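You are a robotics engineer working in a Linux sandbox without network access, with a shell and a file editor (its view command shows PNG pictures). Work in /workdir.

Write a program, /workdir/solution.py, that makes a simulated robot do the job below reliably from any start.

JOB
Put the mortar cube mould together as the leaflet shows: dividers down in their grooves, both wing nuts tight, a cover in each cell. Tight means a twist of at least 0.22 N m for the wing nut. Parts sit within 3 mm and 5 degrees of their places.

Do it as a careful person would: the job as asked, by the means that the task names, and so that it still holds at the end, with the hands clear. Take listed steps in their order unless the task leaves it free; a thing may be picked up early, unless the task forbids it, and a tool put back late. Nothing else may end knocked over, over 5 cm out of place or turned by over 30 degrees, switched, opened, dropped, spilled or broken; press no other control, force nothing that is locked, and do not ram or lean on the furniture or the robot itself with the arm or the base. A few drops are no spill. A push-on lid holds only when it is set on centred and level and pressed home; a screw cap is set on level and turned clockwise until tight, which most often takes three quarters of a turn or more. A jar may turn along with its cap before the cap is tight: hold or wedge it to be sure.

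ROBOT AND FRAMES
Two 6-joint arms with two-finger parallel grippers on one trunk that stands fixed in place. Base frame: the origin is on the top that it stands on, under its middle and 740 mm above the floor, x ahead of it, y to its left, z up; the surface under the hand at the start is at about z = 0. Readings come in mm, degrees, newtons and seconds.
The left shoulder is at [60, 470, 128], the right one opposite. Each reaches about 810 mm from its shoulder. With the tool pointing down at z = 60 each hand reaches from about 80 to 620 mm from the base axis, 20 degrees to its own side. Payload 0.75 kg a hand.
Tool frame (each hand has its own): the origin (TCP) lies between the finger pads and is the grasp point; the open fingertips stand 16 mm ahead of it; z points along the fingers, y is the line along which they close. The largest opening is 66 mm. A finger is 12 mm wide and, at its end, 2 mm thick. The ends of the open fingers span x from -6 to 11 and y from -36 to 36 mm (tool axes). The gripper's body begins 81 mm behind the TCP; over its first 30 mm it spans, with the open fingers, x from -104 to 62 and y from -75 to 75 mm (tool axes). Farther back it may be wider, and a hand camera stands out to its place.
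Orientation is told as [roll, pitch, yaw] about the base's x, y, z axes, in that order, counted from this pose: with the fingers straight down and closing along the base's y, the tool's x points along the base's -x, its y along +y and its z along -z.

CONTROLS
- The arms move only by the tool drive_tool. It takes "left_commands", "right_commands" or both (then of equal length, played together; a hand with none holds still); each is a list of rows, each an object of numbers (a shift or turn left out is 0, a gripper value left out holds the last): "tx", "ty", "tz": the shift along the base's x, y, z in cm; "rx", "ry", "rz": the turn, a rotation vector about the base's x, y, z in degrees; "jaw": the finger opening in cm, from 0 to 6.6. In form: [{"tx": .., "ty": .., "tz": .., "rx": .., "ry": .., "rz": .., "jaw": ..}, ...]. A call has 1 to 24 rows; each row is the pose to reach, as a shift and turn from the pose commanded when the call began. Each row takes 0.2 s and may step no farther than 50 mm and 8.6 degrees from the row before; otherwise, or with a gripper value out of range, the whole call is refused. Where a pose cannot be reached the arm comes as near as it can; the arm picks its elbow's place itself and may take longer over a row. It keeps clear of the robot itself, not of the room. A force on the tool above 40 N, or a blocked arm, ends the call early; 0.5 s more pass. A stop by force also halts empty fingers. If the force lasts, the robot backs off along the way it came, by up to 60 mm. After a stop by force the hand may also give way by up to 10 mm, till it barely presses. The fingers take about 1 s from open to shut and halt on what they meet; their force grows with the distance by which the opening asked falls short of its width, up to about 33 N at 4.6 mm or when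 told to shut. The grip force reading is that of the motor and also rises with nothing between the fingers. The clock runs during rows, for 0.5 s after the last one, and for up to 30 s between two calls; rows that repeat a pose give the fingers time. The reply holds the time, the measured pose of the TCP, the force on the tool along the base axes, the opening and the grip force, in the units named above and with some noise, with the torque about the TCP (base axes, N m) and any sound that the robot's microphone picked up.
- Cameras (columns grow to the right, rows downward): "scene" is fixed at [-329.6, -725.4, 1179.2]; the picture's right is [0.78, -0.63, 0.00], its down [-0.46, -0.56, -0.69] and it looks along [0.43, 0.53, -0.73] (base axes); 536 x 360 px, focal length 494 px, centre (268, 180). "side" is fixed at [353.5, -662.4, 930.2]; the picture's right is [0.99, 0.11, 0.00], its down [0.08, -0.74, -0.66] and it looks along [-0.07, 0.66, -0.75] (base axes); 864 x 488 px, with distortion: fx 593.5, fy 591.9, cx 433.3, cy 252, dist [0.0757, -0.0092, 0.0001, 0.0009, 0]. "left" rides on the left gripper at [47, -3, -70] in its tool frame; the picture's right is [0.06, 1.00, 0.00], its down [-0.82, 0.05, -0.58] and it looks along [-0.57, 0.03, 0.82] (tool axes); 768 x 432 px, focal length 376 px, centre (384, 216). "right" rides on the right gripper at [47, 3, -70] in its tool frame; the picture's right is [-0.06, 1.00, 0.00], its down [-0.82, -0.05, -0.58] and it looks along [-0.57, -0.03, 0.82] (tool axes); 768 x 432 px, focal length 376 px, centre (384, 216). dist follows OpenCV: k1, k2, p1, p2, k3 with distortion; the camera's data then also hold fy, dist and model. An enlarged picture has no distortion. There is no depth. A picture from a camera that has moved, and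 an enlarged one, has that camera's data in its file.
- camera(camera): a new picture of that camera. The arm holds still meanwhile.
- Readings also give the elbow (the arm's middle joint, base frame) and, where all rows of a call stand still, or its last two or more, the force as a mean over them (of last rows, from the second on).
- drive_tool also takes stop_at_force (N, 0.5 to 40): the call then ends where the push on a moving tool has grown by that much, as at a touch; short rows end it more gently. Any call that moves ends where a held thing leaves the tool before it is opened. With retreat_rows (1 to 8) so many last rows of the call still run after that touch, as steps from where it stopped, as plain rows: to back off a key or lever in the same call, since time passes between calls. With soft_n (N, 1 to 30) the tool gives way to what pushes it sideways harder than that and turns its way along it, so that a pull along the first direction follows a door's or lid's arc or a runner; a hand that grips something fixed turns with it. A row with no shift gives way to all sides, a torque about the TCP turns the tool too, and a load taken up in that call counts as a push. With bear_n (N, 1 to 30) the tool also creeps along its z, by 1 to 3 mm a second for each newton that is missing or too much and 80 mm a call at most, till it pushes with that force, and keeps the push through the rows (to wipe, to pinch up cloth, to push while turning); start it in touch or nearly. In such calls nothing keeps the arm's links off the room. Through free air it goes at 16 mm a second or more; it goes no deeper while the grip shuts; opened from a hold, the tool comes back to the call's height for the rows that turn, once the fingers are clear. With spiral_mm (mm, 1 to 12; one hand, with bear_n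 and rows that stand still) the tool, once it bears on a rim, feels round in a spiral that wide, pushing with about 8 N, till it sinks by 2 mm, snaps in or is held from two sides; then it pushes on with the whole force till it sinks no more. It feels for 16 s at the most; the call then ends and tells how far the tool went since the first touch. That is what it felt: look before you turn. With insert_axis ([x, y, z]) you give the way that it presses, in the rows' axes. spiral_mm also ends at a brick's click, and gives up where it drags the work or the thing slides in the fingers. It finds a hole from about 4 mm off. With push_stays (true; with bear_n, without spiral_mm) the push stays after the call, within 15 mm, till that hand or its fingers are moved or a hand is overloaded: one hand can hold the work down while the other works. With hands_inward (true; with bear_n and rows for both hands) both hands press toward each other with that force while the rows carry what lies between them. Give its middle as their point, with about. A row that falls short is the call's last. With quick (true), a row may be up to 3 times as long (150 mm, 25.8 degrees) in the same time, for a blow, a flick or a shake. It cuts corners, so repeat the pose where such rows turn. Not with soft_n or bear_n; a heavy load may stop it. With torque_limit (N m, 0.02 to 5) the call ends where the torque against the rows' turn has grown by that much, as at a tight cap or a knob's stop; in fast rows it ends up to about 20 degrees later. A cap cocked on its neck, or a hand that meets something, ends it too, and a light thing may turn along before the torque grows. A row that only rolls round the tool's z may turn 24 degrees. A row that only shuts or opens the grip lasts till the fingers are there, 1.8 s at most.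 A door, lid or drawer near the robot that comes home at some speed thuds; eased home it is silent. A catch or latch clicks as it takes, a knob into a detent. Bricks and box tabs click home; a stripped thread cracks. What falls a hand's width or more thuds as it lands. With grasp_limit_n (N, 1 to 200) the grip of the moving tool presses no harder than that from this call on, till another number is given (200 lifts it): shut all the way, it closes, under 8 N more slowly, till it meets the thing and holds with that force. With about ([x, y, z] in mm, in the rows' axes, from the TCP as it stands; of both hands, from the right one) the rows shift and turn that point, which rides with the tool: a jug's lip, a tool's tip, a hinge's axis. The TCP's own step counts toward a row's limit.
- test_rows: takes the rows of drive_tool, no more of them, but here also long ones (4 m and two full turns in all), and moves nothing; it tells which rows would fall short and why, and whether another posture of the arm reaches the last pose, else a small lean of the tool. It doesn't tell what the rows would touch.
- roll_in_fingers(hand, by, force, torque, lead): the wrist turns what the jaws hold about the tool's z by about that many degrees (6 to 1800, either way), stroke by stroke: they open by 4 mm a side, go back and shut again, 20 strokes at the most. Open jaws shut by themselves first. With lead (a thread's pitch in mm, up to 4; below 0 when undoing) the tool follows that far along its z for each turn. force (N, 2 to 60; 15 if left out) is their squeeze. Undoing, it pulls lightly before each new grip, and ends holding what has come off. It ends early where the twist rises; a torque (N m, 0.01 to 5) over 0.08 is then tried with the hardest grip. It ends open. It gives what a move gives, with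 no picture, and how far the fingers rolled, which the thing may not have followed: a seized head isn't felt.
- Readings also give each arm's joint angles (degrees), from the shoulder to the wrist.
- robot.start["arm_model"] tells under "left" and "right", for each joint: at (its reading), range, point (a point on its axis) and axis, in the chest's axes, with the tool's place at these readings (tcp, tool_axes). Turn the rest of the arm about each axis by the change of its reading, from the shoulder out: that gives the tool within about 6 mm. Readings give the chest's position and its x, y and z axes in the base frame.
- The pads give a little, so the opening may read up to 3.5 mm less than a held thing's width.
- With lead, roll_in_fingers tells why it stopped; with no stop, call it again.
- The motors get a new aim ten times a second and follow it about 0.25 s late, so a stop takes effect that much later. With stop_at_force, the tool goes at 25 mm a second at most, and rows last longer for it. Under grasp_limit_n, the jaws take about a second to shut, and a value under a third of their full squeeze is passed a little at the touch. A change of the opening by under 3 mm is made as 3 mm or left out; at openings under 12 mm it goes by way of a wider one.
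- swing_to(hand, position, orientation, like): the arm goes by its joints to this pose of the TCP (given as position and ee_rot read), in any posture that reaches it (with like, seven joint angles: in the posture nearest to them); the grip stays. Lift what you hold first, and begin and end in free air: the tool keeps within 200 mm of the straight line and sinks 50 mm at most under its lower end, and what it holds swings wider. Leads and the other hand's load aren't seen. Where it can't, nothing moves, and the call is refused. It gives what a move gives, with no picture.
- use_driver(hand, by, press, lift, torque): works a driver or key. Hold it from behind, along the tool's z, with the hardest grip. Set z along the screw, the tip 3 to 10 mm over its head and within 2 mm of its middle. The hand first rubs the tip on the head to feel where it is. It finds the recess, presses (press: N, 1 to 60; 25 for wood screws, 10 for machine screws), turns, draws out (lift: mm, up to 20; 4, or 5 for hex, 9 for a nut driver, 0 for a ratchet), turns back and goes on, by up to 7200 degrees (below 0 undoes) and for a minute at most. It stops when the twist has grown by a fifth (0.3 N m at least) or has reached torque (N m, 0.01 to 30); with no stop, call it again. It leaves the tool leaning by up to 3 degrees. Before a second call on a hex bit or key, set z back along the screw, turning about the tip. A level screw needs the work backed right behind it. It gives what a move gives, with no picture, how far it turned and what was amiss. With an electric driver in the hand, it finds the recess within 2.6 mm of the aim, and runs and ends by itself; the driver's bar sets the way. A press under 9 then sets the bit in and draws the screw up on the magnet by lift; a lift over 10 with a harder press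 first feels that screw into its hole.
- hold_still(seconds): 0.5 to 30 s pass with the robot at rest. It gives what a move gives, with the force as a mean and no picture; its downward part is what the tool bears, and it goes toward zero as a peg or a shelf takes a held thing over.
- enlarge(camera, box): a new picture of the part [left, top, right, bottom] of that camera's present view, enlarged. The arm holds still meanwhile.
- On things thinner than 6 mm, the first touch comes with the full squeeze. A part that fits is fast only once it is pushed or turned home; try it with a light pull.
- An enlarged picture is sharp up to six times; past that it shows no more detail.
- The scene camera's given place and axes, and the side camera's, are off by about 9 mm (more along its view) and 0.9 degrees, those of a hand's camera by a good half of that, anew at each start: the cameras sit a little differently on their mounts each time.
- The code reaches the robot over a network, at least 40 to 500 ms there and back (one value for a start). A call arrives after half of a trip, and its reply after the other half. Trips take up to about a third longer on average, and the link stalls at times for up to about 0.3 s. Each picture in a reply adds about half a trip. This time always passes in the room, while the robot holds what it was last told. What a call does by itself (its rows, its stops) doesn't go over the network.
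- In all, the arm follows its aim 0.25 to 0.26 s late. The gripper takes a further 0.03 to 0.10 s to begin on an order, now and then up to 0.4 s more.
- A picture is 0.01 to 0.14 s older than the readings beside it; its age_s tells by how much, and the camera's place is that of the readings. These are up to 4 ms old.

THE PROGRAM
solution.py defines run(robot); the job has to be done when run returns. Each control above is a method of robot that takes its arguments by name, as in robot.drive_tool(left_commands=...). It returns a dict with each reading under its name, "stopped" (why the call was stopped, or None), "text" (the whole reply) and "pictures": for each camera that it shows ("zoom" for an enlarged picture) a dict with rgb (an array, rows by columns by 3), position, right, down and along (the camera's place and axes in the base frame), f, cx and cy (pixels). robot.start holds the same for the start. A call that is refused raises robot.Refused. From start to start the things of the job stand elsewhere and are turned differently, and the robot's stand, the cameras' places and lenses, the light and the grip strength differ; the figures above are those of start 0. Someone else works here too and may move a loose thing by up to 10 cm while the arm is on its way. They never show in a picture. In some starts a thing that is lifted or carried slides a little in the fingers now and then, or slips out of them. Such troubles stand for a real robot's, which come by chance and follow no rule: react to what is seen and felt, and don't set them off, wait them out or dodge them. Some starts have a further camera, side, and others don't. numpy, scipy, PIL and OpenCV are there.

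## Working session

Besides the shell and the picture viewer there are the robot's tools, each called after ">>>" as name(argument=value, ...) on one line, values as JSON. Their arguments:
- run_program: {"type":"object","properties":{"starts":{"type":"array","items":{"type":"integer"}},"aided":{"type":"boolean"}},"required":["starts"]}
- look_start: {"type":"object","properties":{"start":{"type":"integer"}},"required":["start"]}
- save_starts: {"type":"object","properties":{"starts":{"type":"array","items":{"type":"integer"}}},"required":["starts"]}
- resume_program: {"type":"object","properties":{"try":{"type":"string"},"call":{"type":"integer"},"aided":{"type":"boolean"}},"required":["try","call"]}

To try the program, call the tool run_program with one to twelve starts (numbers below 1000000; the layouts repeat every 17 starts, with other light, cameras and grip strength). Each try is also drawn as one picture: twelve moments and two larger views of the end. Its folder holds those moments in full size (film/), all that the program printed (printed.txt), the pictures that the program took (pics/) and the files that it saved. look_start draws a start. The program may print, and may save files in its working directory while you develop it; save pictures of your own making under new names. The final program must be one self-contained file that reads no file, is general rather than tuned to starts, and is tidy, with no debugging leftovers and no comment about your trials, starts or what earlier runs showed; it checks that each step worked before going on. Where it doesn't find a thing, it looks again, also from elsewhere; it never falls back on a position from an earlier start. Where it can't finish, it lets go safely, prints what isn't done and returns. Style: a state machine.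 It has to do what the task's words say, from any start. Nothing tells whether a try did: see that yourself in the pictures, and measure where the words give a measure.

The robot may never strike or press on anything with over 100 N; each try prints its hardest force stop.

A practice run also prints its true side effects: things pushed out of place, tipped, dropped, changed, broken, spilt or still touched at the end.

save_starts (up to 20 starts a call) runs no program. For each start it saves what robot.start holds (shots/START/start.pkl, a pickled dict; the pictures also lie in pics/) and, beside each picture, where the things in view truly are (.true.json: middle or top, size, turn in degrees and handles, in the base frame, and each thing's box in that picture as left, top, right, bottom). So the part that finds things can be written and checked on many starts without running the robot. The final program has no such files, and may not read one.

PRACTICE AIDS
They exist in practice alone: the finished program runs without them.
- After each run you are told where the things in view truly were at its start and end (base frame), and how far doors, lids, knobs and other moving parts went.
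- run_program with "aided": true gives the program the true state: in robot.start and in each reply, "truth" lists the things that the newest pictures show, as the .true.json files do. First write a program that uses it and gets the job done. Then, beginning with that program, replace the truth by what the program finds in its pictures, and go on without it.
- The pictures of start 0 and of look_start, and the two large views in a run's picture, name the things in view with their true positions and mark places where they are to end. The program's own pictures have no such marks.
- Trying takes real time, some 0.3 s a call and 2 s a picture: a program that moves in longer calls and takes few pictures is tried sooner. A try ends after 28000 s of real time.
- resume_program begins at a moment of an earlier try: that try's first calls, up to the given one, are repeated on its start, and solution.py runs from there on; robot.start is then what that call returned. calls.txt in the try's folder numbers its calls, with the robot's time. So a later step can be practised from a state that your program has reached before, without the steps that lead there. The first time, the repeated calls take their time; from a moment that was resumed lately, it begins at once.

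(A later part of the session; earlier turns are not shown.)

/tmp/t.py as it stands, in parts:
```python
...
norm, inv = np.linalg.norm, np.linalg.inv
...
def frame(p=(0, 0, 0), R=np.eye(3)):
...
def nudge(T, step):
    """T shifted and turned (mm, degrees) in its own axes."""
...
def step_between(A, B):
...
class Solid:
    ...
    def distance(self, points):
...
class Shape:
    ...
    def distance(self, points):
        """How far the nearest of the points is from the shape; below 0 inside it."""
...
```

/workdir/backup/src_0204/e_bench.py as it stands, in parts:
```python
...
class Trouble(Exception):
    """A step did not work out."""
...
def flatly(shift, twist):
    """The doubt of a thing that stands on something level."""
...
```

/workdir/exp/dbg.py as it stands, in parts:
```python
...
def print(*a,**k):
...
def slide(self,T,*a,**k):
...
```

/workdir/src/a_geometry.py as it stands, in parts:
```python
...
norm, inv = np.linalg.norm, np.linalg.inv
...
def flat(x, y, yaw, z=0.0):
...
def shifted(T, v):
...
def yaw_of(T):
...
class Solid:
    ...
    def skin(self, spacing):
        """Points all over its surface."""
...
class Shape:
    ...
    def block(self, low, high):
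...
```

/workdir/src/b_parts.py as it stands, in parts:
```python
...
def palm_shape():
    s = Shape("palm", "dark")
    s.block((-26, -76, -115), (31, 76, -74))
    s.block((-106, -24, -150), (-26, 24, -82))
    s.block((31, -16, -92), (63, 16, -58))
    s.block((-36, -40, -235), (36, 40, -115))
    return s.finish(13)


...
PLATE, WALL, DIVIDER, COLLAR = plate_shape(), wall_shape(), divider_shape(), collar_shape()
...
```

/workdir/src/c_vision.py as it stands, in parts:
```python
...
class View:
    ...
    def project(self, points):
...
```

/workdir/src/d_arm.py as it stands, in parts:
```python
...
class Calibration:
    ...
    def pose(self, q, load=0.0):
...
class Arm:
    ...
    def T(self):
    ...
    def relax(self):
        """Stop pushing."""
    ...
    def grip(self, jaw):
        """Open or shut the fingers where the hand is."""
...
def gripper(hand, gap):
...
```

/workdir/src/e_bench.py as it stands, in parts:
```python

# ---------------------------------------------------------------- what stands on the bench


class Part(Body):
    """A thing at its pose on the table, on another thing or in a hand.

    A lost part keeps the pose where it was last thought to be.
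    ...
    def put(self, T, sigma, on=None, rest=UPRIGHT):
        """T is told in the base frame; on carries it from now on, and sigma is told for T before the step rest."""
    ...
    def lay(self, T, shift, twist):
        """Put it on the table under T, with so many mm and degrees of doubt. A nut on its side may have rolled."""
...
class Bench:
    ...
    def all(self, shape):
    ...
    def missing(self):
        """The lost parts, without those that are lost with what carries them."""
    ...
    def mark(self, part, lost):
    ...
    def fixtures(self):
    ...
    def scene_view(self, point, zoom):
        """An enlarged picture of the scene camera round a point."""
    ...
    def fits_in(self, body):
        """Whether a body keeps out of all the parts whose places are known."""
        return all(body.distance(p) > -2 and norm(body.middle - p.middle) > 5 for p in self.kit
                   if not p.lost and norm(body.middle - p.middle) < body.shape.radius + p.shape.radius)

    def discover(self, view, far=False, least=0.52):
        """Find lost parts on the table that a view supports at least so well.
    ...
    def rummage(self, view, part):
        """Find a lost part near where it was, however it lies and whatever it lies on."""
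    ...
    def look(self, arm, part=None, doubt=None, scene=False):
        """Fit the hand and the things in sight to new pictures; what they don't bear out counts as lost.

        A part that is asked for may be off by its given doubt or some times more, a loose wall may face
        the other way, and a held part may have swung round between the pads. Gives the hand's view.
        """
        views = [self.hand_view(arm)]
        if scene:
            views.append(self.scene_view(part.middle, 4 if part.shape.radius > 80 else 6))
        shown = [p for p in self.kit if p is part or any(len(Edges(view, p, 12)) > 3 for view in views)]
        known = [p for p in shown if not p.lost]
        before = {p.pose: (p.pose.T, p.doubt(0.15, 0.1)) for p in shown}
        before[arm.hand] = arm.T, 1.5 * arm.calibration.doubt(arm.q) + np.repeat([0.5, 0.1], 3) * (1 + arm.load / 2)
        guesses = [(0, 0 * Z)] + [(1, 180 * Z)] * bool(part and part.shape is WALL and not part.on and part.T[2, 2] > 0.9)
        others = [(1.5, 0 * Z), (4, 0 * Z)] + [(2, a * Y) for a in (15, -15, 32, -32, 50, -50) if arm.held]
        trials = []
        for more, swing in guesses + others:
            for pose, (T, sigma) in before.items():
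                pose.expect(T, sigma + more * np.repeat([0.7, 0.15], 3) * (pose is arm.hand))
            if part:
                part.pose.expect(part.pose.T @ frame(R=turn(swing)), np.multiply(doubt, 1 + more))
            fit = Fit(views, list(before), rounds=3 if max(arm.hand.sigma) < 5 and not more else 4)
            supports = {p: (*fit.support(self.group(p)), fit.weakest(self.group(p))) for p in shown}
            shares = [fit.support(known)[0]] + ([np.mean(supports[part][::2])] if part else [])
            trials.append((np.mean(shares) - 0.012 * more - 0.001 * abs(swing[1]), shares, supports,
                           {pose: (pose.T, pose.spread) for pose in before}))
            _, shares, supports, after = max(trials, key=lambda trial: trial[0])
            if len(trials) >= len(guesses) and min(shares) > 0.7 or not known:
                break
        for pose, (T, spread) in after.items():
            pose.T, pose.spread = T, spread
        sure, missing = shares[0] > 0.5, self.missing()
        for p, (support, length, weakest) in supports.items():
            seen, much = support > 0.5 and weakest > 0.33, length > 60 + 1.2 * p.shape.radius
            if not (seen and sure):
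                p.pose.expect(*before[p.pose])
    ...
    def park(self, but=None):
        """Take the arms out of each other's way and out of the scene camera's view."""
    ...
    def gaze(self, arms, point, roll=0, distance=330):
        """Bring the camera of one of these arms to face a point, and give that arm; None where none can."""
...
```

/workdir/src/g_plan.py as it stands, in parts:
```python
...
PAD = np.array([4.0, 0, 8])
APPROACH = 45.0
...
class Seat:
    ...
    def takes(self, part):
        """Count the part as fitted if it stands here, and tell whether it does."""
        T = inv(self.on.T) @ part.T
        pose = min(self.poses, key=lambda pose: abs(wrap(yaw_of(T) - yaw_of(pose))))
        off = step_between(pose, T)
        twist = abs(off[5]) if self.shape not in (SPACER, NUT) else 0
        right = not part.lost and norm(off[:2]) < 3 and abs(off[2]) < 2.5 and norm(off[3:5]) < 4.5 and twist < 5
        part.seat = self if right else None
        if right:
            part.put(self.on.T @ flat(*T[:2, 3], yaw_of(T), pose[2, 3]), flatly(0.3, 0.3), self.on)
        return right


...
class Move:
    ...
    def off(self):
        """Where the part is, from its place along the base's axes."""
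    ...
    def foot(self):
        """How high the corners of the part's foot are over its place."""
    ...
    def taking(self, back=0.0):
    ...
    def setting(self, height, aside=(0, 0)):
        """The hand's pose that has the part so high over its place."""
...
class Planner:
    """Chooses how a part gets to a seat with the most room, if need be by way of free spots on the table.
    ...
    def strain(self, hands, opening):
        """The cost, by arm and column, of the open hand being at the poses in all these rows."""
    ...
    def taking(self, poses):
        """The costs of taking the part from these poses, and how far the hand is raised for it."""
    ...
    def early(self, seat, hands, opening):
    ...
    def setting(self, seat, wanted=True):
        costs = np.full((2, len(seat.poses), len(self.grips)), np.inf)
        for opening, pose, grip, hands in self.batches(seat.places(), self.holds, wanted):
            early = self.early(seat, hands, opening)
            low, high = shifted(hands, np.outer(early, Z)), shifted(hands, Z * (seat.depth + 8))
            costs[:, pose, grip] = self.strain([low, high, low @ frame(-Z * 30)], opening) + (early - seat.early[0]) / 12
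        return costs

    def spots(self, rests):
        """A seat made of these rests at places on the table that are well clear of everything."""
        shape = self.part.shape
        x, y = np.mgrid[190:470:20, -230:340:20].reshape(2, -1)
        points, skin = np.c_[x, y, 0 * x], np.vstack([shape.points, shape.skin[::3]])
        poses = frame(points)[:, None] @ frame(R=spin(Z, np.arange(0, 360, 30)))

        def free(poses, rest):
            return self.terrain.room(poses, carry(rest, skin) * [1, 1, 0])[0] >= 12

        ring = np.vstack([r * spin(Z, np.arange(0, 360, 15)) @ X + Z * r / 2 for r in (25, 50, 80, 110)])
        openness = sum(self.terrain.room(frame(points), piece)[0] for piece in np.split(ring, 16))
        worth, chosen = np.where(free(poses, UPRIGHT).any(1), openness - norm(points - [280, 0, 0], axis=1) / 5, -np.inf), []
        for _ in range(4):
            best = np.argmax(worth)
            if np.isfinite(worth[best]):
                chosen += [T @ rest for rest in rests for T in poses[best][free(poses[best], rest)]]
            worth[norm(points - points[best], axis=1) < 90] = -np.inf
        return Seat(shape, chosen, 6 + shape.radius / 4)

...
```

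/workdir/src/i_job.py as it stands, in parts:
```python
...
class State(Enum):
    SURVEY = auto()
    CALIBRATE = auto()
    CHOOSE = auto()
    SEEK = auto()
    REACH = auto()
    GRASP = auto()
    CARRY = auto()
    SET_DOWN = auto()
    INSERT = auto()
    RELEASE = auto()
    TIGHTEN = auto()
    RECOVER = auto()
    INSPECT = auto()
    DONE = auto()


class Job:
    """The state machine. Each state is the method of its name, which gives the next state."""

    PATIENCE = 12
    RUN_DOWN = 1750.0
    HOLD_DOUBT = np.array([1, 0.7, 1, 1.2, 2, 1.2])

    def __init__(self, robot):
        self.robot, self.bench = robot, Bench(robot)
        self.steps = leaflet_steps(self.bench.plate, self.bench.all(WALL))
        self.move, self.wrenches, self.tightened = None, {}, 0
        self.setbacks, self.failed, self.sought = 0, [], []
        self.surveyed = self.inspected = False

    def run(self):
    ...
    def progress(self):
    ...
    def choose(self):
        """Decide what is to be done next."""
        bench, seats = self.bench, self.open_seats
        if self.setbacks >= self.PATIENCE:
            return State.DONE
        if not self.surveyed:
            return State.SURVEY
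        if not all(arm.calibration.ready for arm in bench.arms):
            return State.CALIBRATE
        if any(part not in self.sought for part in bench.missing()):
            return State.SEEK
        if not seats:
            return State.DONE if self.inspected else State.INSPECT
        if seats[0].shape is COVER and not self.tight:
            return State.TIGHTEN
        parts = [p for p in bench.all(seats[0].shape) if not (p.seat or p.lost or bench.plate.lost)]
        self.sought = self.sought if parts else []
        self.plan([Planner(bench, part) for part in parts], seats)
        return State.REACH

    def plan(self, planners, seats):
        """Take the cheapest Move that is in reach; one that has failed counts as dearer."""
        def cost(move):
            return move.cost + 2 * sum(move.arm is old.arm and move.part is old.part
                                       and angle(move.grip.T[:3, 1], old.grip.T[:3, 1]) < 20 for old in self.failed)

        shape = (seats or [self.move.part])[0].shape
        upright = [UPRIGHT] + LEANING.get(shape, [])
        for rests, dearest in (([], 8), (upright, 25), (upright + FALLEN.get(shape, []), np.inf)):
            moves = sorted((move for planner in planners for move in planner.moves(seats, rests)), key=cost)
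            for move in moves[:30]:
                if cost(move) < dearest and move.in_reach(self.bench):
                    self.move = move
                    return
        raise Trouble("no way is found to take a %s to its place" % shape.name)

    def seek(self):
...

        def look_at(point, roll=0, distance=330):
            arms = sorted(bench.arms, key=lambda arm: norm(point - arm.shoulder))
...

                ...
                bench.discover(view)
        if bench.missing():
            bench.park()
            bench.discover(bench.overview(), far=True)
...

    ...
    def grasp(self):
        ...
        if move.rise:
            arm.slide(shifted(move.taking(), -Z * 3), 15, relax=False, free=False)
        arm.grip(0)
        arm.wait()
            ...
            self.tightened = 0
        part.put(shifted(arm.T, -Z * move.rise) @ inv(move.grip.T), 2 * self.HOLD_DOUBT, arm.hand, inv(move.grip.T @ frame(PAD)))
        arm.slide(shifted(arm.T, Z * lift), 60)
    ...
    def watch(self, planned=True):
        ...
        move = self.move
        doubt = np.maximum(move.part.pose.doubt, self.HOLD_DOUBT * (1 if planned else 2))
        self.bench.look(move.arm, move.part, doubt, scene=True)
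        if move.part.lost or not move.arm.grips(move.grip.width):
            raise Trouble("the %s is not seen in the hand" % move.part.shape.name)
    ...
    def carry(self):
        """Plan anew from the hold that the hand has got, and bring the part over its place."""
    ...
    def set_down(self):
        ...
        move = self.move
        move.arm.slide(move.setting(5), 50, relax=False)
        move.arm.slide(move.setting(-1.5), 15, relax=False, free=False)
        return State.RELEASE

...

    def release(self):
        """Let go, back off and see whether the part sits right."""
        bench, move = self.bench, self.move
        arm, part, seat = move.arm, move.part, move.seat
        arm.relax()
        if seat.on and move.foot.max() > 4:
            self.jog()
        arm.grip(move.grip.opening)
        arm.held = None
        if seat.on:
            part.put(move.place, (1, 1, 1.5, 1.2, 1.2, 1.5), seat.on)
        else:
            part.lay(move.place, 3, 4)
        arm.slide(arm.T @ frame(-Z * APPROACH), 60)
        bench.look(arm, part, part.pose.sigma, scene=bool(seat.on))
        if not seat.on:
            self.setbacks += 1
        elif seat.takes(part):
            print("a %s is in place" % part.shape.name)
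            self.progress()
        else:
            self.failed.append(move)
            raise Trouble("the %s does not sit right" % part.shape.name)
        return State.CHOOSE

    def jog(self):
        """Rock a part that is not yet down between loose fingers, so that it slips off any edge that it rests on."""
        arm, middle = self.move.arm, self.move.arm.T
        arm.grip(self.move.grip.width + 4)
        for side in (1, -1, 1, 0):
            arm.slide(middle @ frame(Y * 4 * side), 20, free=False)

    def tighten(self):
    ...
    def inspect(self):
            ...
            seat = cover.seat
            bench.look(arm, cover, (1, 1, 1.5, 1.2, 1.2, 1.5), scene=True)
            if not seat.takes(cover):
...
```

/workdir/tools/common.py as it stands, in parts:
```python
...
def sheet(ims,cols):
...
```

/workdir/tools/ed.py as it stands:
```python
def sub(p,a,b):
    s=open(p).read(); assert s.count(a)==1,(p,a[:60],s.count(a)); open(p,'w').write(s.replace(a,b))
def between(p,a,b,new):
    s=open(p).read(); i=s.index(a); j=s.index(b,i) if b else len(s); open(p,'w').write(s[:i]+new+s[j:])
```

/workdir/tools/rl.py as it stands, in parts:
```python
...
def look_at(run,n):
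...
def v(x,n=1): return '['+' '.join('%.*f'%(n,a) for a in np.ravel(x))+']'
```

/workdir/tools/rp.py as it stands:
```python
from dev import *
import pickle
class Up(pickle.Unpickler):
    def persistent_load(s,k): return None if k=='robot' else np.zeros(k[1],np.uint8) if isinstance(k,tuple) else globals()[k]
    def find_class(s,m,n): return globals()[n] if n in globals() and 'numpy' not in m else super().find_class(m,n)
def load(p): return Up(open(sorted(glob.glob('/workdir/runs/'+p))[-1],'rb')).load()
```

```bash
cd /workdir/tools; python - <<'E'
from ed import *
B,P,J='../src/e_bench.py','../src/g_plan.py','../src/i_job.py'
sub(B,'''        """Whether a body keeps out of all the parts whose places are known."""
        return all(body.distance(p) > -2 and norm(body.middle - p.middle) > 5 for p in self.kit
                   if not p.lost and norm(body.middle - p.middle) < body.shape.radius + p.shape.radius)
''','''        """Whether a body keeps out of all the things whose places are known."""
        return all(body.distance(p) > -2 and norm(body.middle - p.middle) > 5
                   for p in [p for p in self.kit if not p.lost] + self.fixtures()[:1]
                   if norm(body.middle - p.middle) < body.shape.radius + p.shape.radius)
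''')
sub(B,'''the other way, and a held part may have swung round between the pads. Gives the hand's view.''','''the other way, and a held part may have slid or swung between the pads. Gives the hand's view.''')
sub(B,'''        others = [(1.5, 0 * Z), (4, 0 * Z)] + [(2, a * Y) for a in (15, -15, 32, -32, 50, -50) if arm.held]
        trials = []
''','''        others, growing, trials = [(1.5, 0 * Z), (4, 0 * Z)], SLIPS if arm.held else 1, []
        if arm.held:
            others += [(8, 0 * Z)] + [(2, a * Y) for a in (15, -15, 32, -32, 50, -50)]
''')
sub(B,'np.multiply(doubt, 1 + more))','np.multiply(doubt, 1 + more * growing))')
sub(B,'''sigma + more * np.repeat([0.7, 0.15], 3) * (pose is arm.hand))''','''sigma + min(more, 4) * np.repeat([0.7, 0.15], 3) * (pose is arm.hand))''')
sub(B,'''np.mean(shares) - 0.012 * more - 0.001 * abs(swing[1])''','''np.mean(shares) - 0.012 * min(more, 4) - 0.03 * (swing[1] != 0)''')
sub(B,'''# ---------------------------------------------------------------- what stands on the bench

''','''# ---------------------------------------------------------------- what stands on the bench

# The shifts and turns, in the tool's axes, that flat pads leave to a part.
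SLIPS = np.array([1, 0, 1, 0, 1, 0])

''')
sub(J,'''        doubt = np.maximum(move.part.pose.doubt, self.HOLD_DOUBT * (1 if planned else 2))
        self.bench.look(move.arm, move.part, doubt, scene=True)
''','''        move.part.pose.T = nudge(frame(PAD), SLIPS * step_between(frame(PAD), move.part.pose.T))
        self.bench.look(move.arm, move.part, self.HOLD_DOUBT * (1 + SLIPS * (not planned)), scene=True)
''')
sub(J,'2 * self.HOLD_DOUBT, arm.hand','self.HOLD_DOUBT, arm.hand')
E
cat > t30.py <<'E'
# chain replay of held looks: t30.py run from to
from rl import *
run=sys.argv[1]; a,z=map(int,sys.argv[2:4]); last=None
for f in sorted(glob.glob('/workdir/runs/%s/looks/*.pkl'%run)):
    n=int(f[-8:-4])
    if not a<=n<=z: continue
    b,arm,part,doubt,scene,state=look_at(run,n)
    if not arm.held: last=None; continue
    if last is not None: part.pose.T=last
    planned=doubt[4]<3.9
    part.pose.T=nudge(frame(PAD),SLIPS*step_between(frame(PAD),part.pose.T))
    t0=time.time(); b.look(arm,part,Job.HOLD_DOUBT*(1+SLIPS*(not planned)),scene); last=part.pose.T
    print(n,state[:3],part.shape.name[:4],v(step_between(frame(PAD),last)),'%.2f'%part.support,'%.1fs'%(time.time()-t0))
E
export OMP_NUM_THREADS=1; (python t30.py 046_start122 314 345; python t30.py 046_start122 405 470) > ../view/a.txt & (python t30.py 046_start120 205 220; python t30.py 046_start133 640 735 ) > ../view/b.txt; wait; paste ../view/a.txt ../view/b.txt
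```

```text
Traceback (most recent call last):
  File "/workdir/tools/t30.py", line 12, in <module>
    t0=time.time(); b.look(arm,part,Job.HOLD_DOUBT*(1+SLIPS*(not planned)),scene); last=part.pose.T
                    ~~~~~~^^^^^^^^^^^^^^^^^^^^^^^^^^^^^^^^^^^^^^^^^^^^^^^^^^^^^^^
  File "/workdir/src/e_bench.py", line 267, in look
    views = [self.hand_view(arm)]
             ~~~~~~~~~~~~~~^^^^^
  File "/workdir/src/e_bench.py", line 156, in hand_view
    return self.furnish(View(self.robot.camera(camera=arm.name)["pictures"][arm.name], arm.hand, arm.mount), arm)
                             ~~~~~~~~~~~~~~~~~^^^^^^^^^^^^^^^^^
  File "/workdir/tools/rl.py", line 8, in camera
    s.n+=1; name,p=picture(s.run,s.n); return {'pictures':{name:p}}
                   ~~~~~~~^^^^^^^^^^^
  File "/workdir/tools/rl.py", line 4, in picture
    f=glob.glob('%s/pics/%03d_*.json'%(run,n))[0]; p=json.load(open(f)); p['rgb']=cv2.imread(f[:-4]+'png')[...,::-1].copy(); return f.split('_')[-1][:-5],p
      ~~~~~~~~~~~~~~~~~~~~~~~~~~~~~~~~~~~~~~~~^^^
IndexError: list index out of range
Traceback (most recent call last):
  File "/workdir/tools/t30.py", line 12, in <module>
    t0=time.time(); b.look(arm,part,Job.HOLD_DOUBT*(1+SLIPS*(not planned)),scene); last=part.pose.T
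                    ~~~~~~^^^^^^^^^^^^^^^^^^^^^^^^^^^^^^^^^^^^^^^^^^^^^^^^^^^^^^^
  File "/workdir/src/e_bench.py", line 267, in look
    views = [self.hand_view(arm)]
             ~~~~~~~~~~~~~~^^^^^
  File "/workdir/src/e_bench.py", line 156, in hand_view
    return self.furnish(View(self.robot.camera(camera=arm.name)["pictures"][arm.name], arm.hand, arm.mount), arm)
                             ~~~~~~~~~~~~~~~~~^^^^^^^^^^^^^^^^^
  File "/workdir/tools/rl.py", line 8, in camera
    s.n+=1; name,p=picture(s.run,s.n); return {'pictures':{name:p}}
                   ~~~~~~~^^^^^^^^^^^
  File "/workdir/tools/rl.py", line 4, in picture
    f=glob.glob('%s/pics/%03d_*.json'%(run,n))[0]; p=json.load(open(f)); p['rgb']=cv2.imread(f[:-4]+'png')[...,::-1].copy(); return f.split('_')[-1][:-5],p
      ~~~~~~~~~~~~~~~~~~~~~~~~~~~~~~~~~~~~~~~~^^^
IndexError: list index out of range
Traceback (most recent call last):
  File "/workdir/tools/t30.py", line 12, in <module>
    t0=time.time(); b.look(arm,part,Job.HOLD_DOUBT*(1+SLIPS*(not planned)),scene); last=part.pose.T
                    ~~~~~~^^^^^^^^^^^^^^^^^^^^^^^^^^^^^^^^^^^^^^^^^^^^^^^^^^^^^^^
  File "/workdir/src/e_bench.py", line 267, in look
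    views = [self.hand_view(arm)]
             ~~~~~~~~~~~~~~^^^^^
  File "/workdir/src/e_bench.py", line 156, in hand_view
    return self.furnish(View(self.robot.camera(camera=arm.name)["pictures"][arm.name], arm.hand, arm.mount), arm)
                             ~~~~~~~~~~~~~~~~~^^^^^^^^^^^^^^^^^
  File "/workdir/tools/rl.py", line 8, in camera
    s.n+=1; name,p=picture(s.run,s.n); return {'pictures':{name:p}}
                   ~~~~~~~^^^^^^^^^^^
  File "/workdir/tools/rl.py", line 4, in picture
    f=glob.glob('%s/pics/%03d_*.json'%(run,n))[0]; p=json.load(open(f)); p['rgb']=cv2.imread(f[:-4]+'png')[...,::-1].copy(); return f.split('_')[-1][:-5],p
      ~~~~~~~~~~~~~~~~~~~~~~~~~~~~~~~~~~~~~~~~^^^
IndexError: list index out of range
Traceback (most recent call last):
  File "/workdir/tools/t30.py", line 12, in <module>
    t0=time.time(); b.look(arm,part,Job.HOLD_DOUBT*(1+SLIPS*(not planned)),scene); last=part.pose.T
                    ~~~~~~^^^^^^^^^^^^^^^^^^^^^^^^^^^^^^^^^^^^^^^^^^^^^^^^^^^^^^^
  File "/workdir/src/e_bench.py", line 267, in look
    views = [self.hand_view(arm)]
             ~~~~~~~~~~~~~~^^^^^
  File "/workdir/src/e_bench.py", line 156, in hand_view
    return self.furnish(View(self.robot.camera(camera=arm.name)["pictures"][arm.name], arm.hand, arm.mount), arm)
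                             ~~~~~~~~~~~~~~~~~^^^^^^^^^^^^^^^^^
  File "/workdir/tools/rl.py", line 8, in camera
    s.n+=1; name,p=picture(s.run,s.n); return {'pictures':{name:p}}
                   ~~~~~~~^^^^^^^^^^^
  File "/workdir/tools/rl.py", line 4, in picture
    f=glob.glob('%s/pics/%03d_*.json'%(run,n))[0]; p=json.load(open(f)); p['rgb']=cv2.imread(f[:-4]+'png')[...,::-1].copy(); return f.split('_')[-1][:-5],p
      ~~~~~~~~~~~~~~~~~~~~~~~~~~~~~~~~~~~~~~~~^^^
IndexError: list index out of range
```

```bash
cd /workdir/runs/046_start122; ls pics | wc -l; ls pics | sort -n | tail -6 | tr '\n' ' '; ls pics | sort -n | grep json | awk -F_ '$1>300 && $1<345' | tr '\n' ' '; sed -n 312,318p calls.txt
```

```text
724
1356_zoom.json 1356_zoom.png 1357_left.json 1357_left.png 1358_zoom.json 1358_zoom.png 302_left.json 303_zoom.json 309_left.json 310_zoom.json 313_left.json 314_zoom.json 319_left.json 320_zoom.json 322_left.json 323_zoom.json 325_left.json 326_zoom.json 329_left.json 330_zoom.json 339_left.json 340_zoom.json 312 518.4 s drive_tool
313 519.5 s hold_still
314 522.0 s drive_tool
315 522.0 s camera
316 522.1 s enlarge
317 523.0 s test_rows
318 528.4 s drive_tool
```

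```bash
cd /workdir/tools; python - <<'E'
from ed import *
sub('rl.py','''    f=glob.glob('%s/pics/%03d_*.json'%(run,n))[0];''','''    calls=[int(l.split()[0]) for l in open(run+'/calls.txt') if l.split()[3] in('camera','enlarge')]
    f=sorted((f for f in glob.glob(run+'/pics/*.json') if '/000_' not in f),key=lambda f:int(f.split('/')[-1].split('_')[0]))[calls.index(n)];''')
E
export OMP_NUM_THREADS=1; (python t30.py 046_start122 314 345; python t30.py 046_start122 405 470) > ../view/a.txt 2>&1 & (python t30.py 046_start120 205 220; python t30.py 046_start133 640 735 ) > ../view/b.txt 2>&1; wait; paste ../view/a.txt ../view/b.txt | cut -c1-150 | head -40
```

```text
314 car divi [0.6 0.6 0.8 -1.2 -0.5 -0.2] 0.77 0.6s	210 car divi [1.9 -0.1 23.4 -0.4 0.5 -0.3] 0.70 5.2s
320 car divi [0.9 -0.1 0.8 0.1 0.3 -0.0] 0.78 0.7s	216 car divi [1.9 -0.2 23.4 0.2 0.7 -0.5] 0.72 0.7s
324 ins divi [1.0 -0.2 1.0 0.4 1.0 0.3] 0.77 7.0s	220 car divi [1.9 -0.3 23.4 0.3 0.7 -0.4] 0.76 0.7s
329 ins divi [0.9 -0.0 1.1 0.0 1.2 0.1] 0.78 2.8s	641 ins divi [0.1 -0.3 6.7 0.4 6.3 0.4] 0.67 8.0s
332 ins divi [2.0 -0.1 0.1 -0.0 17.1 -2.0] 0.75 3.6s	646 ins divi [0.3 -0.1 6.6 -0.4 6.5 0.5] 0.64 7.7s
336 car divi [1.1 -0.0 0.7 0.5 18.8 -1.2] 0.80 0.7s	649 ins divi [0.0 -0.4 6.8 0.6 6.1 0.4] 0.63 7.5s
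342 car divi [0.4 0.6 0.6 -1.5 -0.4 -0.2] 0.83 1.3s	653 ins divi [-0.1 -0.3 7.0 0.5 5.9 0.4] 0.66 7.8s
408 car divi [-0.1 -0.1 0.4 0.3 0.2 0.0] 0.81 1.4s	659 ins divi [-0.1 -0.4 7.0 0.9 5.9 0.3] 0.65 7.8s
412 ins divi [0.1 0.0 0.4 0.2 1.0 0.1] 0.63 7.1s	665 ins divi [-0.0 -0.4 6.9 0.7 5.9 0.4] 0.63 7.6s
417 ins divi [0.3 -0.0 0.1 1.0 0.9 -0.3] 0.64 7.0s	670 ins divi [0.4 -0.2 6.3 -0.1 6.2 0.7] 0.63 7.8s
420 ins divi [0.2 0.1 0.3 0.8 1.2 -0.1] 0.64 7.2s	673 ins divi [0.2 -0.3 6.6 0.4 6.2 0.4] 0.64 7.9s
423 ins divi [0.3 0.1 -0.0 0.8 0.9 -0.1] 0.60 7.2s	677 ins divi [0.1 -0.2 6.6 0.3 6.1 0.5] 0.68 7.7s
427 car divi [0.1 0.0 0.3 0.6 1.3 0.1] 0.62 7.2s	683 ins divi [0.3 -0.3 6.4 0.3 6.1 0.4] 0.67 7.8s
431 car divi [0.4 0.1 -0.1 0.1 0.9 -0.3] 0.64 7.5s	688 ins divi [0.1 -0.5 6.8 0.9 6.1 0.2] 0.65 8.1s
435 ins divi [-0.4 -0.0 0.4 0.1 -0.1 0.2] 0.81 0.7s	691 ins divi [-0.1 -0.5 6.9 1.0 6.0 0.2] 0.72 0.7s
440 ins divi [0.5 -0.1 0.0 0.6 1.5 -0.1] 0.66 7.0s	695 ins divi [-0.1 -0.4 6.9 0.7 5.9 0.4] 0.66 7.7s
443 ins divi [0.2 -0.0 0.1 0.4 0.7 -0.0] 0.65 7.3s	701 ins divi [-0.0 -0.4 6.8 0.8 5.9 0.4] 0.64 7.5s
447 car divi [0.9 0.4 -0.8 -1.2 -1.9 -0.3] 0.79 4.4s	706 ins divi [0.3 -0.1 6.6 -0.1 6.1 0.7] 0.63 7.6s
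451 car divi [-0.4 0.2 0.5 -0.1 -0.2 -0.3] 0.69 7.2s	709 ins divi [0.2 -0.2 6.6 0.1 6.1 0.7] 0.58 7.6s
455 ins divi [-0.0 -0.1 0.4 0.4 0.8 0.2] 0.80 0.7s	713 ins divi [0.1 -0.3 6.8 0.4 6.0 0.4] 0.65 7.2s
460 ins divi [-0.2 0.2 0.5 -0.3 0.7 -0.1] 0.79 0.7s	719 ins divi [0.2 -0.2 6.6 0.3 6.1 0.6] 0.67 7.5s
463 ins divi [-0.3 0.1 0.5 0.2 -0.2 0.2] 0.81 0.6s	724 ins divi [0.2 -0.3 6.6 0.0 5.9 0.7] 0.62 7.9s
466 ins divi [-0.3 -0.1 0.4 0.3 -0.4 -0.1] 0.82 1.3s	727 ins divi [0.2 -0.4 6.6 0.3 5.9 0.5] 0.63 7.8s
469 ins divi [-0.3 -0.0 0.2 -0.1 -0.3 -0.3] 0.83 0.6s	731 ins divi [0.0 -0.3 6.8 0.4 5.7 0.4] 0.64 7.8s
```

```bash
cd /workdir/tools; cat > t31.py <<'E'
from rl import *
from common import sheet
ims=[]
for run,n in (('046_start122',329),('046_start122',412),('046_start133',346),('046_start134',412),('046_start120',216),('045_start102',307)):
    b,arm,part,doubt,scene,state=look_at(run,n); b.robot.n+=1
    view=b.scene_view(part.middle,6); im=(255*(view.rgb/255.)**0.6).astype(np.uint8); im=cv2.resize(im,None,fx=1.2,fy=1.2)
    for body in gripper(arm.T,arm.gap):
        for s in body.shape.solids:
            p=view.project(carry(body.T,s.points))[0]*1.2; cv2.polylines(im,[cv2.convexHull(p.astype(np.int32))],True,(255,255,0),1)
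    ims.append(im[...,::-1])
cv2.imwrite('../view/a.png',sheet(ims,2))
E
python t31.py
```

```text
Traceback (most recent call last):
  File "/workdir/tools/t31.py", line 5, in <module>
    b,arm,part,doubt,scene,state=look_at(run,n); b.robot.n+=1
                                 ~~~~~~~^^^^^^^
  File "/workdir/tools/rl.py", line 13, in look_at
    b,arm,part,doubt,scene,state=Up(open('%s/looks/%04d.pkl'%(run,n),'rb')).load()
                                    ~~~~^^^^^^^^^^^^^^^^^^^^^^^^^^^^^^^^^^
FileNotFoundError: [Errno 2] No such file or directory: '/workdir/runs/046_start133/looks/0346.pkl'
```

View /workdir/view/a.png

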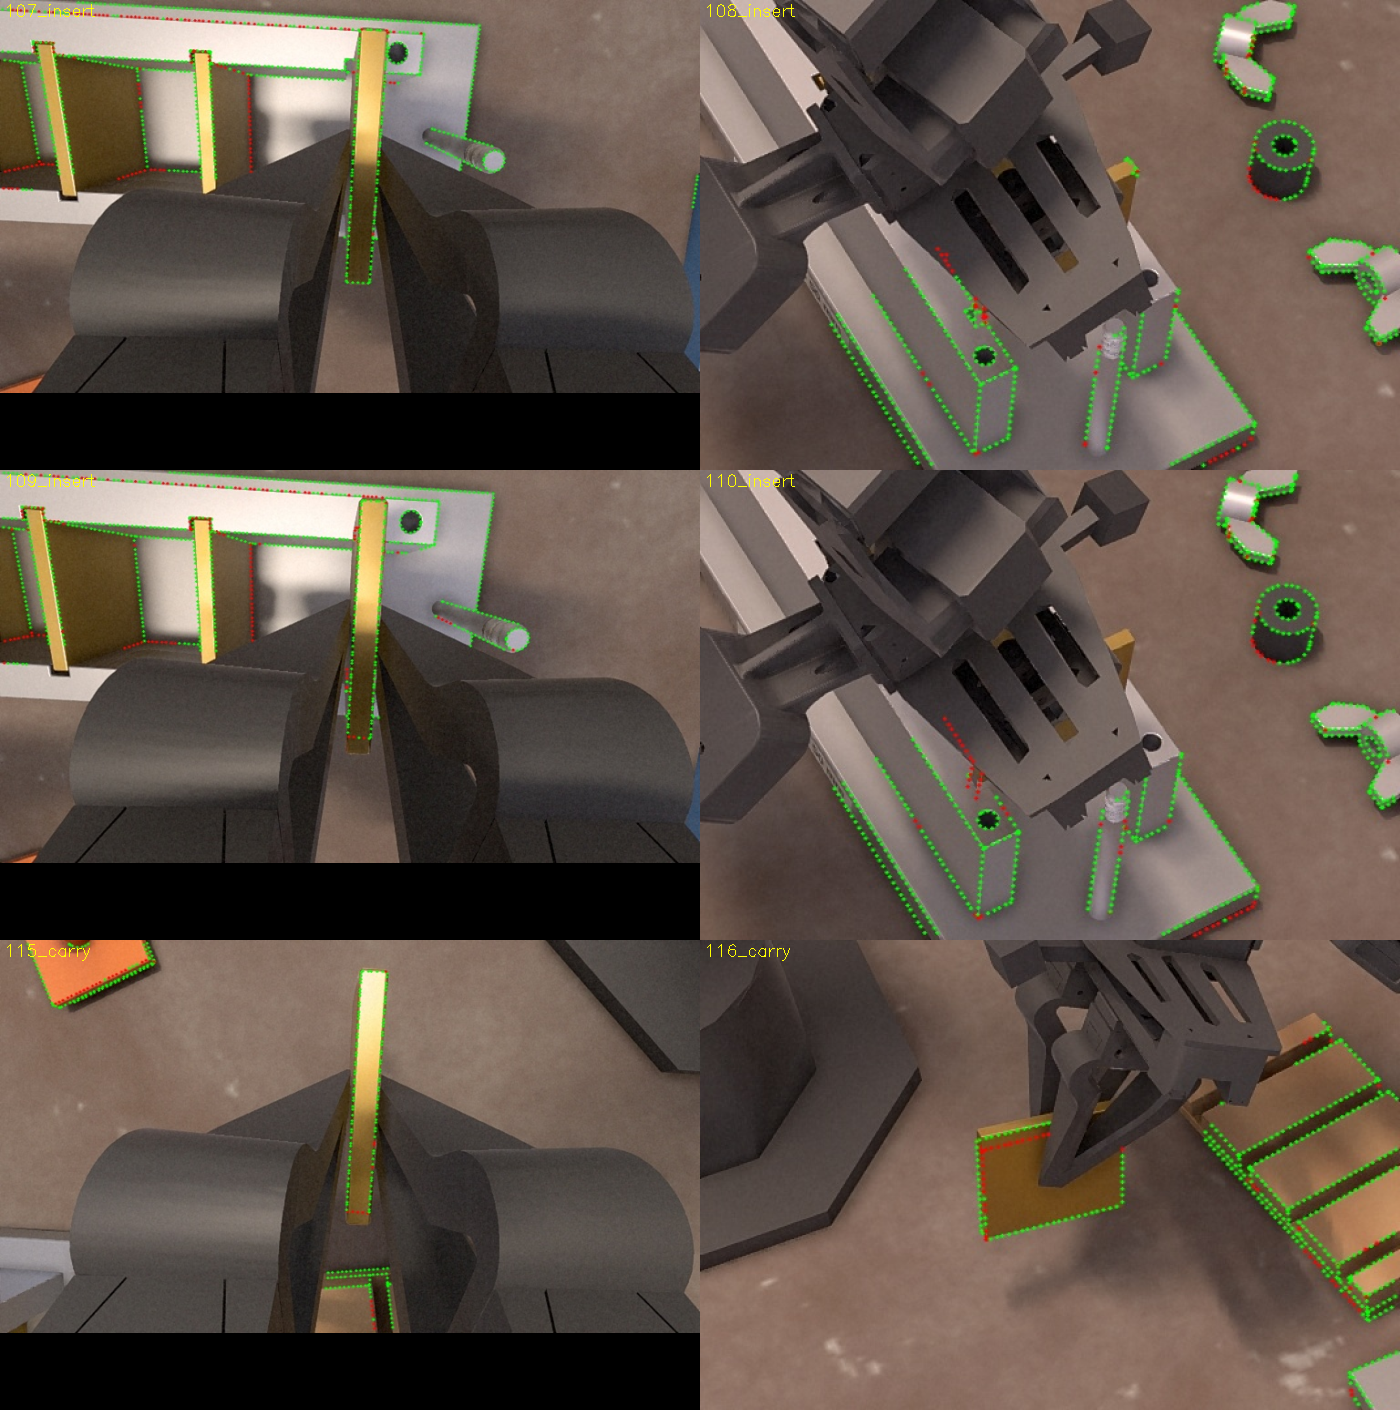

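```bash
cd /workdir/tools; sed -i "s/'046_start133',346/'046_start133',344/" t31.py; python t31.py 2>&1 | tail -1
```

```text
(no output)
```

View /workdir/view/a.png

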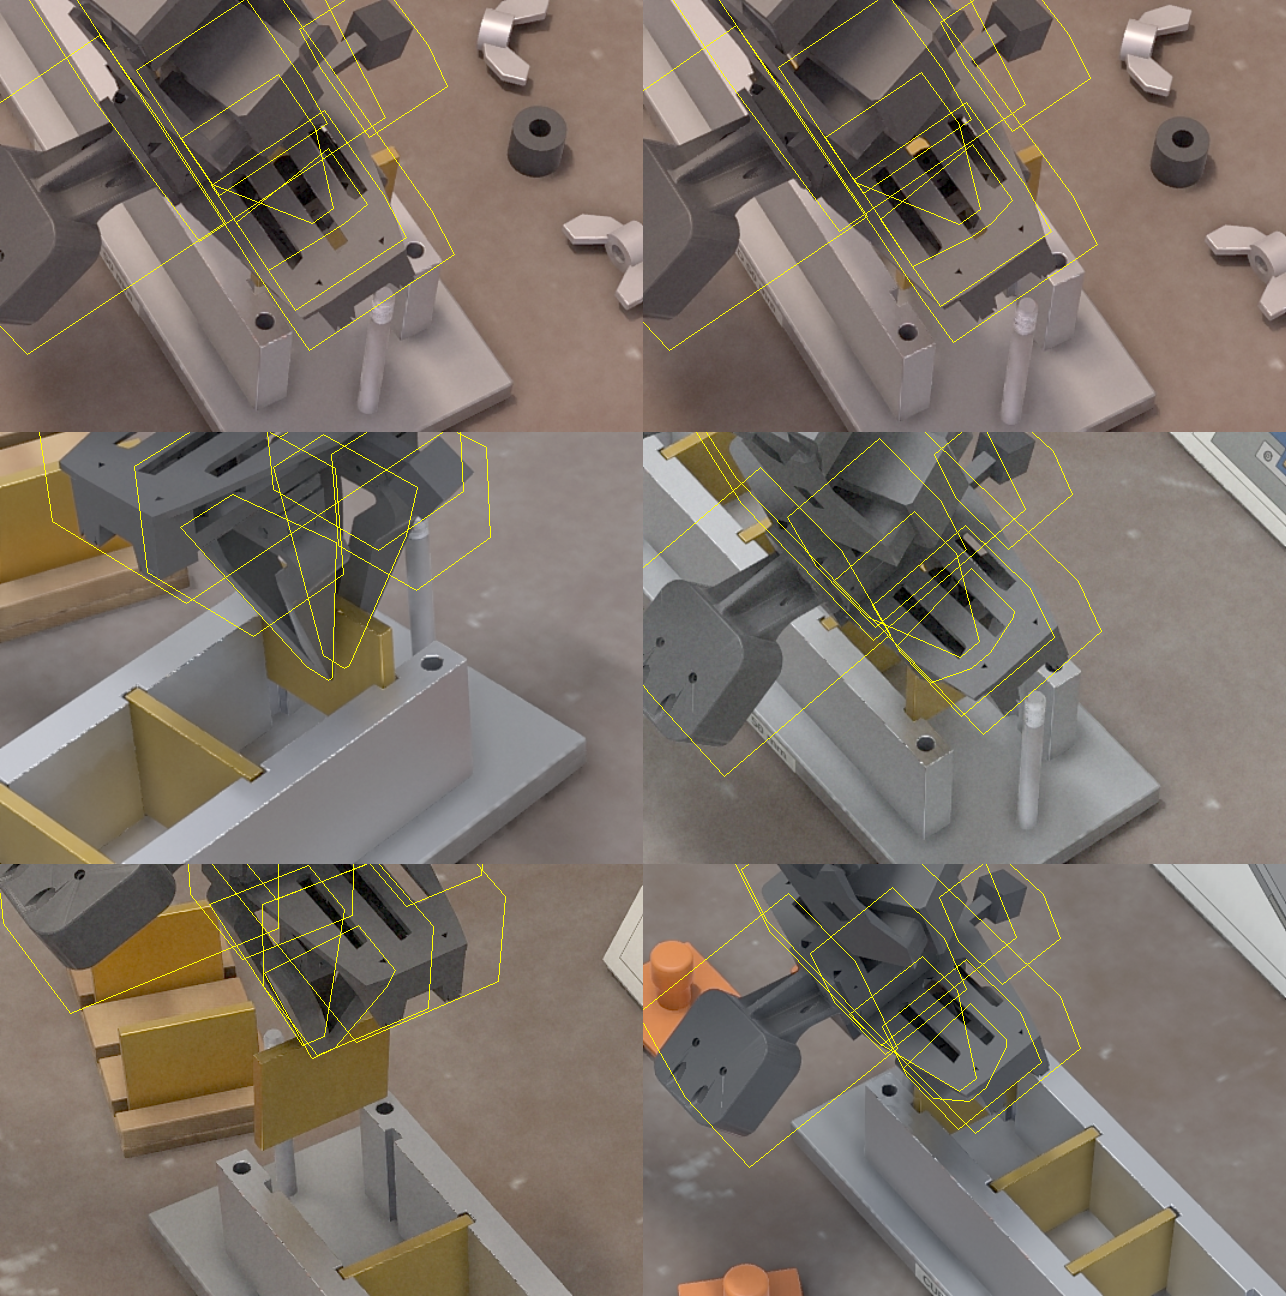

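```bash
cd /workdir/tools; python - <<'E'
from ed import *
B,P,J='../src/e_bench.py','../src/g_plan.py','../src/i_job.py'
sub('../src/b_parts.py','''    s.block((-106, -24, -150), (-26, 24, -82))
''','''    s.block((-35, -62, -110), (-26, 62, -72))
    s.block((-106, -24, -150), (-26, 24, -82))
''')
sub(B,'- 0.03 * (swing[1] != 0)','- 0.05 * (swing[1] != 0)')
sub(B,'''min(shares) > 0.7 or not known''','''min(shares) > enough or not known''')
sub(B,'''        if arm.held:
            others +=''','''        enough = np.clip(part.support - 0.03, 0.62, 0.7) if arm.held else 0.7
        if arm.held:
            others +=''')
# takes: judge at the middle
sub(P,'''        off = step_between(pose, T)
        twist''','''        off = step_between(*(each @ frame(self.shape.middle) for each in (pose, T)))
        twist''')
sub(P,'''            part.put(self.on.T @ flat(*T[:2, 3], yaw_of(T), pose[2, 3]), flatly(0.3, 0.3), self.on)''',
'''            part.put(self.on.T @ flat(*carry(T, self.shape.middle)[:2], yaw_of(T), pose[2, 3]), flatly(0.3, 0.3), self.on)''')
sub(P,'''            costs[:, pose, grip] = self.strain([low, high, low @ frame(-Z * 30)], opening) + (early - seat.early[0]) / 12
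''','''            fall = (early - seat.early[0]) / (12 if seat.on else 1)
            costs[:, pose, grip] = self.strain([low, high, low @ frame(-Z * 30)], opening) + fall
''')
sub(P,'''        points, skin = np.c_[x, y, 0 * x], np.vstack([shape.points, shape.skin[::3]])
''','''        points, skin = np.c_[x, y, 0 * x], np.vstack([shape.points, shape.skin[::3]])
        points = points[np.all([norm((points - arm.shoulder)[:, :2], axis=1) > 290 for arm in self.bench.arms], 0)]
''')
sub(J,'''    RELEASE = auto()
''','''    RELEASE = auto()
    CHECK = auto()
''')
sub(J,'''        self.sought = self.sought if parts else []
        self.plan([Planner(bench, part) for part in parts], seats)
''','''        if any(seat.takes(part) for seat in seats for part in parts):
            self.progress()
            return State.CHOOSE
        self.sought = self.sought if parts else []
        in_the_way = [part for part in parts if np.all(np.abs(carry(inv(bench.plate.T), part.middle)[:2]) < PLATE.points.max(0)[:2])]
        self.plan([Planner(bench, part) for part in in_the_way or parts], seats)
''')
sub(J,'''        """Take the cheapest Move that is in reach; one that has failed counts as dearer."""''',
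'''        """Take the cheapest Move that is in reach; one that has failed counts as dearer.

        Where there is none, the parts are to be looked for anew.
        """''')
sub(J,'''        raise Trouble("no way is found''','''        for planner in planners:
            self.bench.mark(planner.part, True)
        raise Trouble("no way is found''')
between(J,'        def look_at(point','        if bench.missing():\n            bench.park()','''        def look_at(point, roll, distance=330, part=None):
            arms = sorted(bench.arms, key=lambda arm: norm(point - arm.shoulder))
            if bench.missing() and (arm := bench.gaze(arms, point, roll, distance)):
                return bench.look(arm, part, part and part.doubt(1, 1))

        for part, (roll, distance) in itertools.product(bench.missing(), ((0, 290), (70, 240), (-70, 240))):
            if part.lost and part.T[0, 3] < 1000 and (view := look_at(part.middle * [1, 1, 0], roll, distance, part.on and part)):
                if part.lost and part.handled:
                    bench.rummage(view, part)
                bench.discover(view)
''')
sub(J,'''            arm.slide(shifted(move.taking(), -Z * 3), 15, relax=False, free=False)
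''','''            arm.slide(shifted(move.taking(), -Z * 2.5), 15, relax=False, free=False)
            arm.relax()
''')
sub(J,'''        move.arm.slide(move.setting(5), 50, relax=False)
        move.arm.slide(move.setting(-1.5), 15, relax=False, free=False)
''','''        end = max(move.early - 4, 0)
        move.arm.slide(move.setting(end + 5), 50, relax=False)
        move.arm.slide(move.setting(end - 1.5), 15, relax=False, free=False)
''')
between(J,'    def release(self):','    def jog(self):','''    def release(self):
        """Let go and back off."""
        move = self.move
        arm, part = move.arm, move.part
        arm.relax()
        if move.seat.on and move.foot.max() > 4:
            self.jog()
        arm.grip(move.grip.opening)
        arm.held = None
        part.put(move.place, self.SEAT_DOUBT, move.seat.on) if move.seat.on else part.lay(move.place, 3, 4)
        arm.slide(arm.T @ frame(-Z * APPROACH), 60)
        if move.seat.on:
            return State.CHECK
        self.bench.look(arm, part, part.pose.sigma)
        self.setbacks += 1
        return State.CHOOSE

    def check(self):
        """See whether the part sits right, and from other sides if it doesn't seem to."""
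        bench, move = self.bench, self.move
        for roll in (None, 70, -70):
            if roll is None or bench.gaze([move.arm], move.part.middle, roll, 220):
                move.part.put(move.place, self.SEAT_DOUBT, move.seat.on)
                bench.look(move.arm, move.part, self.SEAT_DOUBT, scene=True)
                if move.seat.takes(move.part):
                    print("a %s is in place" % move.part.shape.name)
                    self.progress()
                    return State.CHOOSE
        self.failed.append(move)
        raise Trouble("the %s does not sit right" % move.part.shape.name)

''')
sub(J,'''    HOLD_DOUBT = np.array([1, 0.7, 1, 1.2, 2, 1.2])
''','''    HOLD_DOUBT, SEAT_DOUBT = np.array([(1, 0.7, 1, 1.2, 2, 1.2), (1, 1, 1.5, 1.2, 1.2, 1.5)])
''')
sub(J,'cover, (1, 1, 1.5, 1.2, 1.2, 1.5), scene','cover, self.SEAT_DOUBT, scene')
sub(J,'''        part.put(move.place, self.SEAT_DOUBT, move.seat.on) if move.seat.on else part.lay(move.place, 3, 4)
''','''        if move.seat.on:
            part.put(move.place, self.SEAT_DOUBT, move.seat.on)
        else:
            part.lay(move.place, 3, 4)
''')
E
grep -n "middle" ../src/a_geometry.py
export OMP_NUM_THREADS=1; (python t30.py 046_start122 314 345; python t30.py 046_start122 405 470) > ../view/a.txt 2>&1 & (python t30.py 046_start120 205 220; python t30.py 046_start133 600 660;python t30.py 045_start102 1040 1050 ) > ../view/b.txt 2>&1; wait; paste ../view/a.txt ../view/b.txt | cut -c1-150 | head -40
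```

```text
92:        self.middle = (self.points.min(0) + self.points.max(0)) / 2
93:        self.radius = norm(self.points - self.middle, axis=1).max()
98:        to_middle = self.middle - eye
99:        t = np.clip(ray @ to_middle / np.einsum("ij,ij->i", ray, ray), 0, 1)
100:        near = norm(ray * t[:, None] - to_middle, axis=1) < self.radius
189:        self.middle = (self.points.min(0) + self.points.max(0)) / 2
190:        self.radius = norm(self.points - self.middle, axis=1).max()
218:        t = np.clip(ray @ (self.middle - eye) / np.einsum("ij,ij->i", ray, ray), 0, 1)
219:        near = np.flatnonzero(norm(eye + ray * t[:, None] - self.middle, axis=1) < self.radius)
314 car divi [0.6 0.6 0.8 -1.2 -0.5 -0.2] 0.77 0.5s	210 car divi [2.0 -0.1 23.4 -0.4 0.4 -0.3] 0.70 5.2s
320 car divi [0.8 1.3 3.3 -2.5 -52.3 0.3] 0.76 6.9s	216 car divi [1.9 -0.2 23.4 0.2 0.7 -0.5] 0.72 0.7s
324 ins divi [1.4 1.2 3.4 -2.4 -54.2 0.4] 0.73 0.6s	220 car divi [1.9 -0.3 23.4 0.3 0.7 -0.4] 0.76 0.7s
329 ins divi [0.8 1.2 4.1 -2.1 -54.8 0.4] 0.71 6.8s	600 ins divi [0.7 -0.0 3.2 -0.3 5.5 -0.1] 0.66 0.7s
332 ins divi [1.0 1.2 4.1 -2.3 -55.4 0.5] 0.74 0.6s	603 ins divi [0.7 -0.1 3.3 -0.4 5.7 0.1] 0.67 0.7s
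336 car divi [1.2 1.4 3.9 -2.6 -55.5 0.3] 0.74 0.7s	607 ins divi [0.7 0.1 3.3 -0.9 5.6 0.3] 0.68 0.7s
342 car divi [0.4 0.6 0.6 -1.5 -0.4 -0.3] 0.80 2.9s	612 ins divi [0.9 -0.0 3.3 0.0 7.4 -0.4] 0.68 0.7s
408 car divi [-0.3 -0.0 0.5 -0.1 -0.3 0.1] 0.85 2.0s	615 ins divi [0.9 0.2 3.2 -0.8 6.7 0.3] 0.68 0.7s
412 ins divi [-0.0 -0.0 0.4 0.2 0.7 -0.1] 0.85 0.6s	619 car divi [0.9 0.2 3.2 -0.9 6.7 0.3] 0.67 7.8s
417 ins divi [-0.6 0.1 0.5 0.3 -1.9 -0.1] 0.84 0.6s	625 car divi [0.2 -0.3 6.6 0.6 6.5 0.4] 0.62 7.4s
420 ins divi [-1.2 0.1 0.9 0.2 -3.5 0.1] 0.85 0.6s	629 ins divi [-0.1 -0.5 6.9 1.0 6.1 0.3] 0.67 0.7s
423 ins divi [-1.4 0.1 0.8 0.2 -4.1 0.1] 0.83 0.6s	635 ins divi [-0.6 -0.9 7.6 2.1 5.6 -0.1] 0.69 0.7s
427 car divi [-2.0 0.9 1.1 -1.5 -5.8 -0.5] 0.68 7.0s	641 ins divi [0.1 -0.3 6.7 0.4 6.3 0.4] 0.67 7.1s
431 car divi [-1.6 1.0 0.8 -1.8 -4.9 -0.5] 0.67 6.3s	646 ins divi [0.3 -0.1 6.6 -0.4 6.5 0.5] 0.64 7.4s
435 ins divi [-0.5 0.4 0.5 -0.8 -0.6 -0.5] 0.65 0.6s	649 ins divi [0.0 -0.4 6.8 0.6 6.1 0.4] 0.63 6.6s
440 ins divi [0.3 0.0 0.1 0.2 1.0 0.0] 0.81 1.3s	653 ins divi [-0.1 -0.3 7.0 0.5 5.9 0.4] 0.66 6.3s
443 ins divi [0.2 -0.0 0.1 0.5 0.8 -0.0] 0.65 6.7s	659 ins divi [-0.1 -0.4 7.0 0.9 5.9 0.3] 0.65 0.6s
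447 car divi [0.9 0.5 -0.8 -1.3 -1.9 -0.4] 0.80 1.8s	1041 ins cove [-0.5 0.1 0.3 0.1 -2.2 0.1] 0.75 1.0s
451 car divi [-0.4 0.0 0.5 0.1 -0.2 0.1] 0.80 0.6s	1044 ins cove [-0.9 -0.0 -0.1 -0.5 -0.9 0.2] 0.72 10.3s
455 ins divi [-0.2 0.0 0.4 0.1 0.0 -0.0] 0.83 0.5s	1047 ins cove [-1.6 -0.4 0.1 -1.5 -1.3 -0.1] 0.75 1.0s
460 ins divi [-0.5 -0.0 0.5 0.2 -0.7 0.1] 0.83 2.4s	
463 ins divi [-0.3 0.1 0.6 0.3 0.0 0.3] 0.84 0.6s	
466 ins divi [-0.2 -0.1 0.4 0.3 -0.1 -0.1] 0.81 0.5s	
469 ins divi [-0.2 -0.0 0.2 -0.1 0.1 -0.1] 0.82 0.5s	
```

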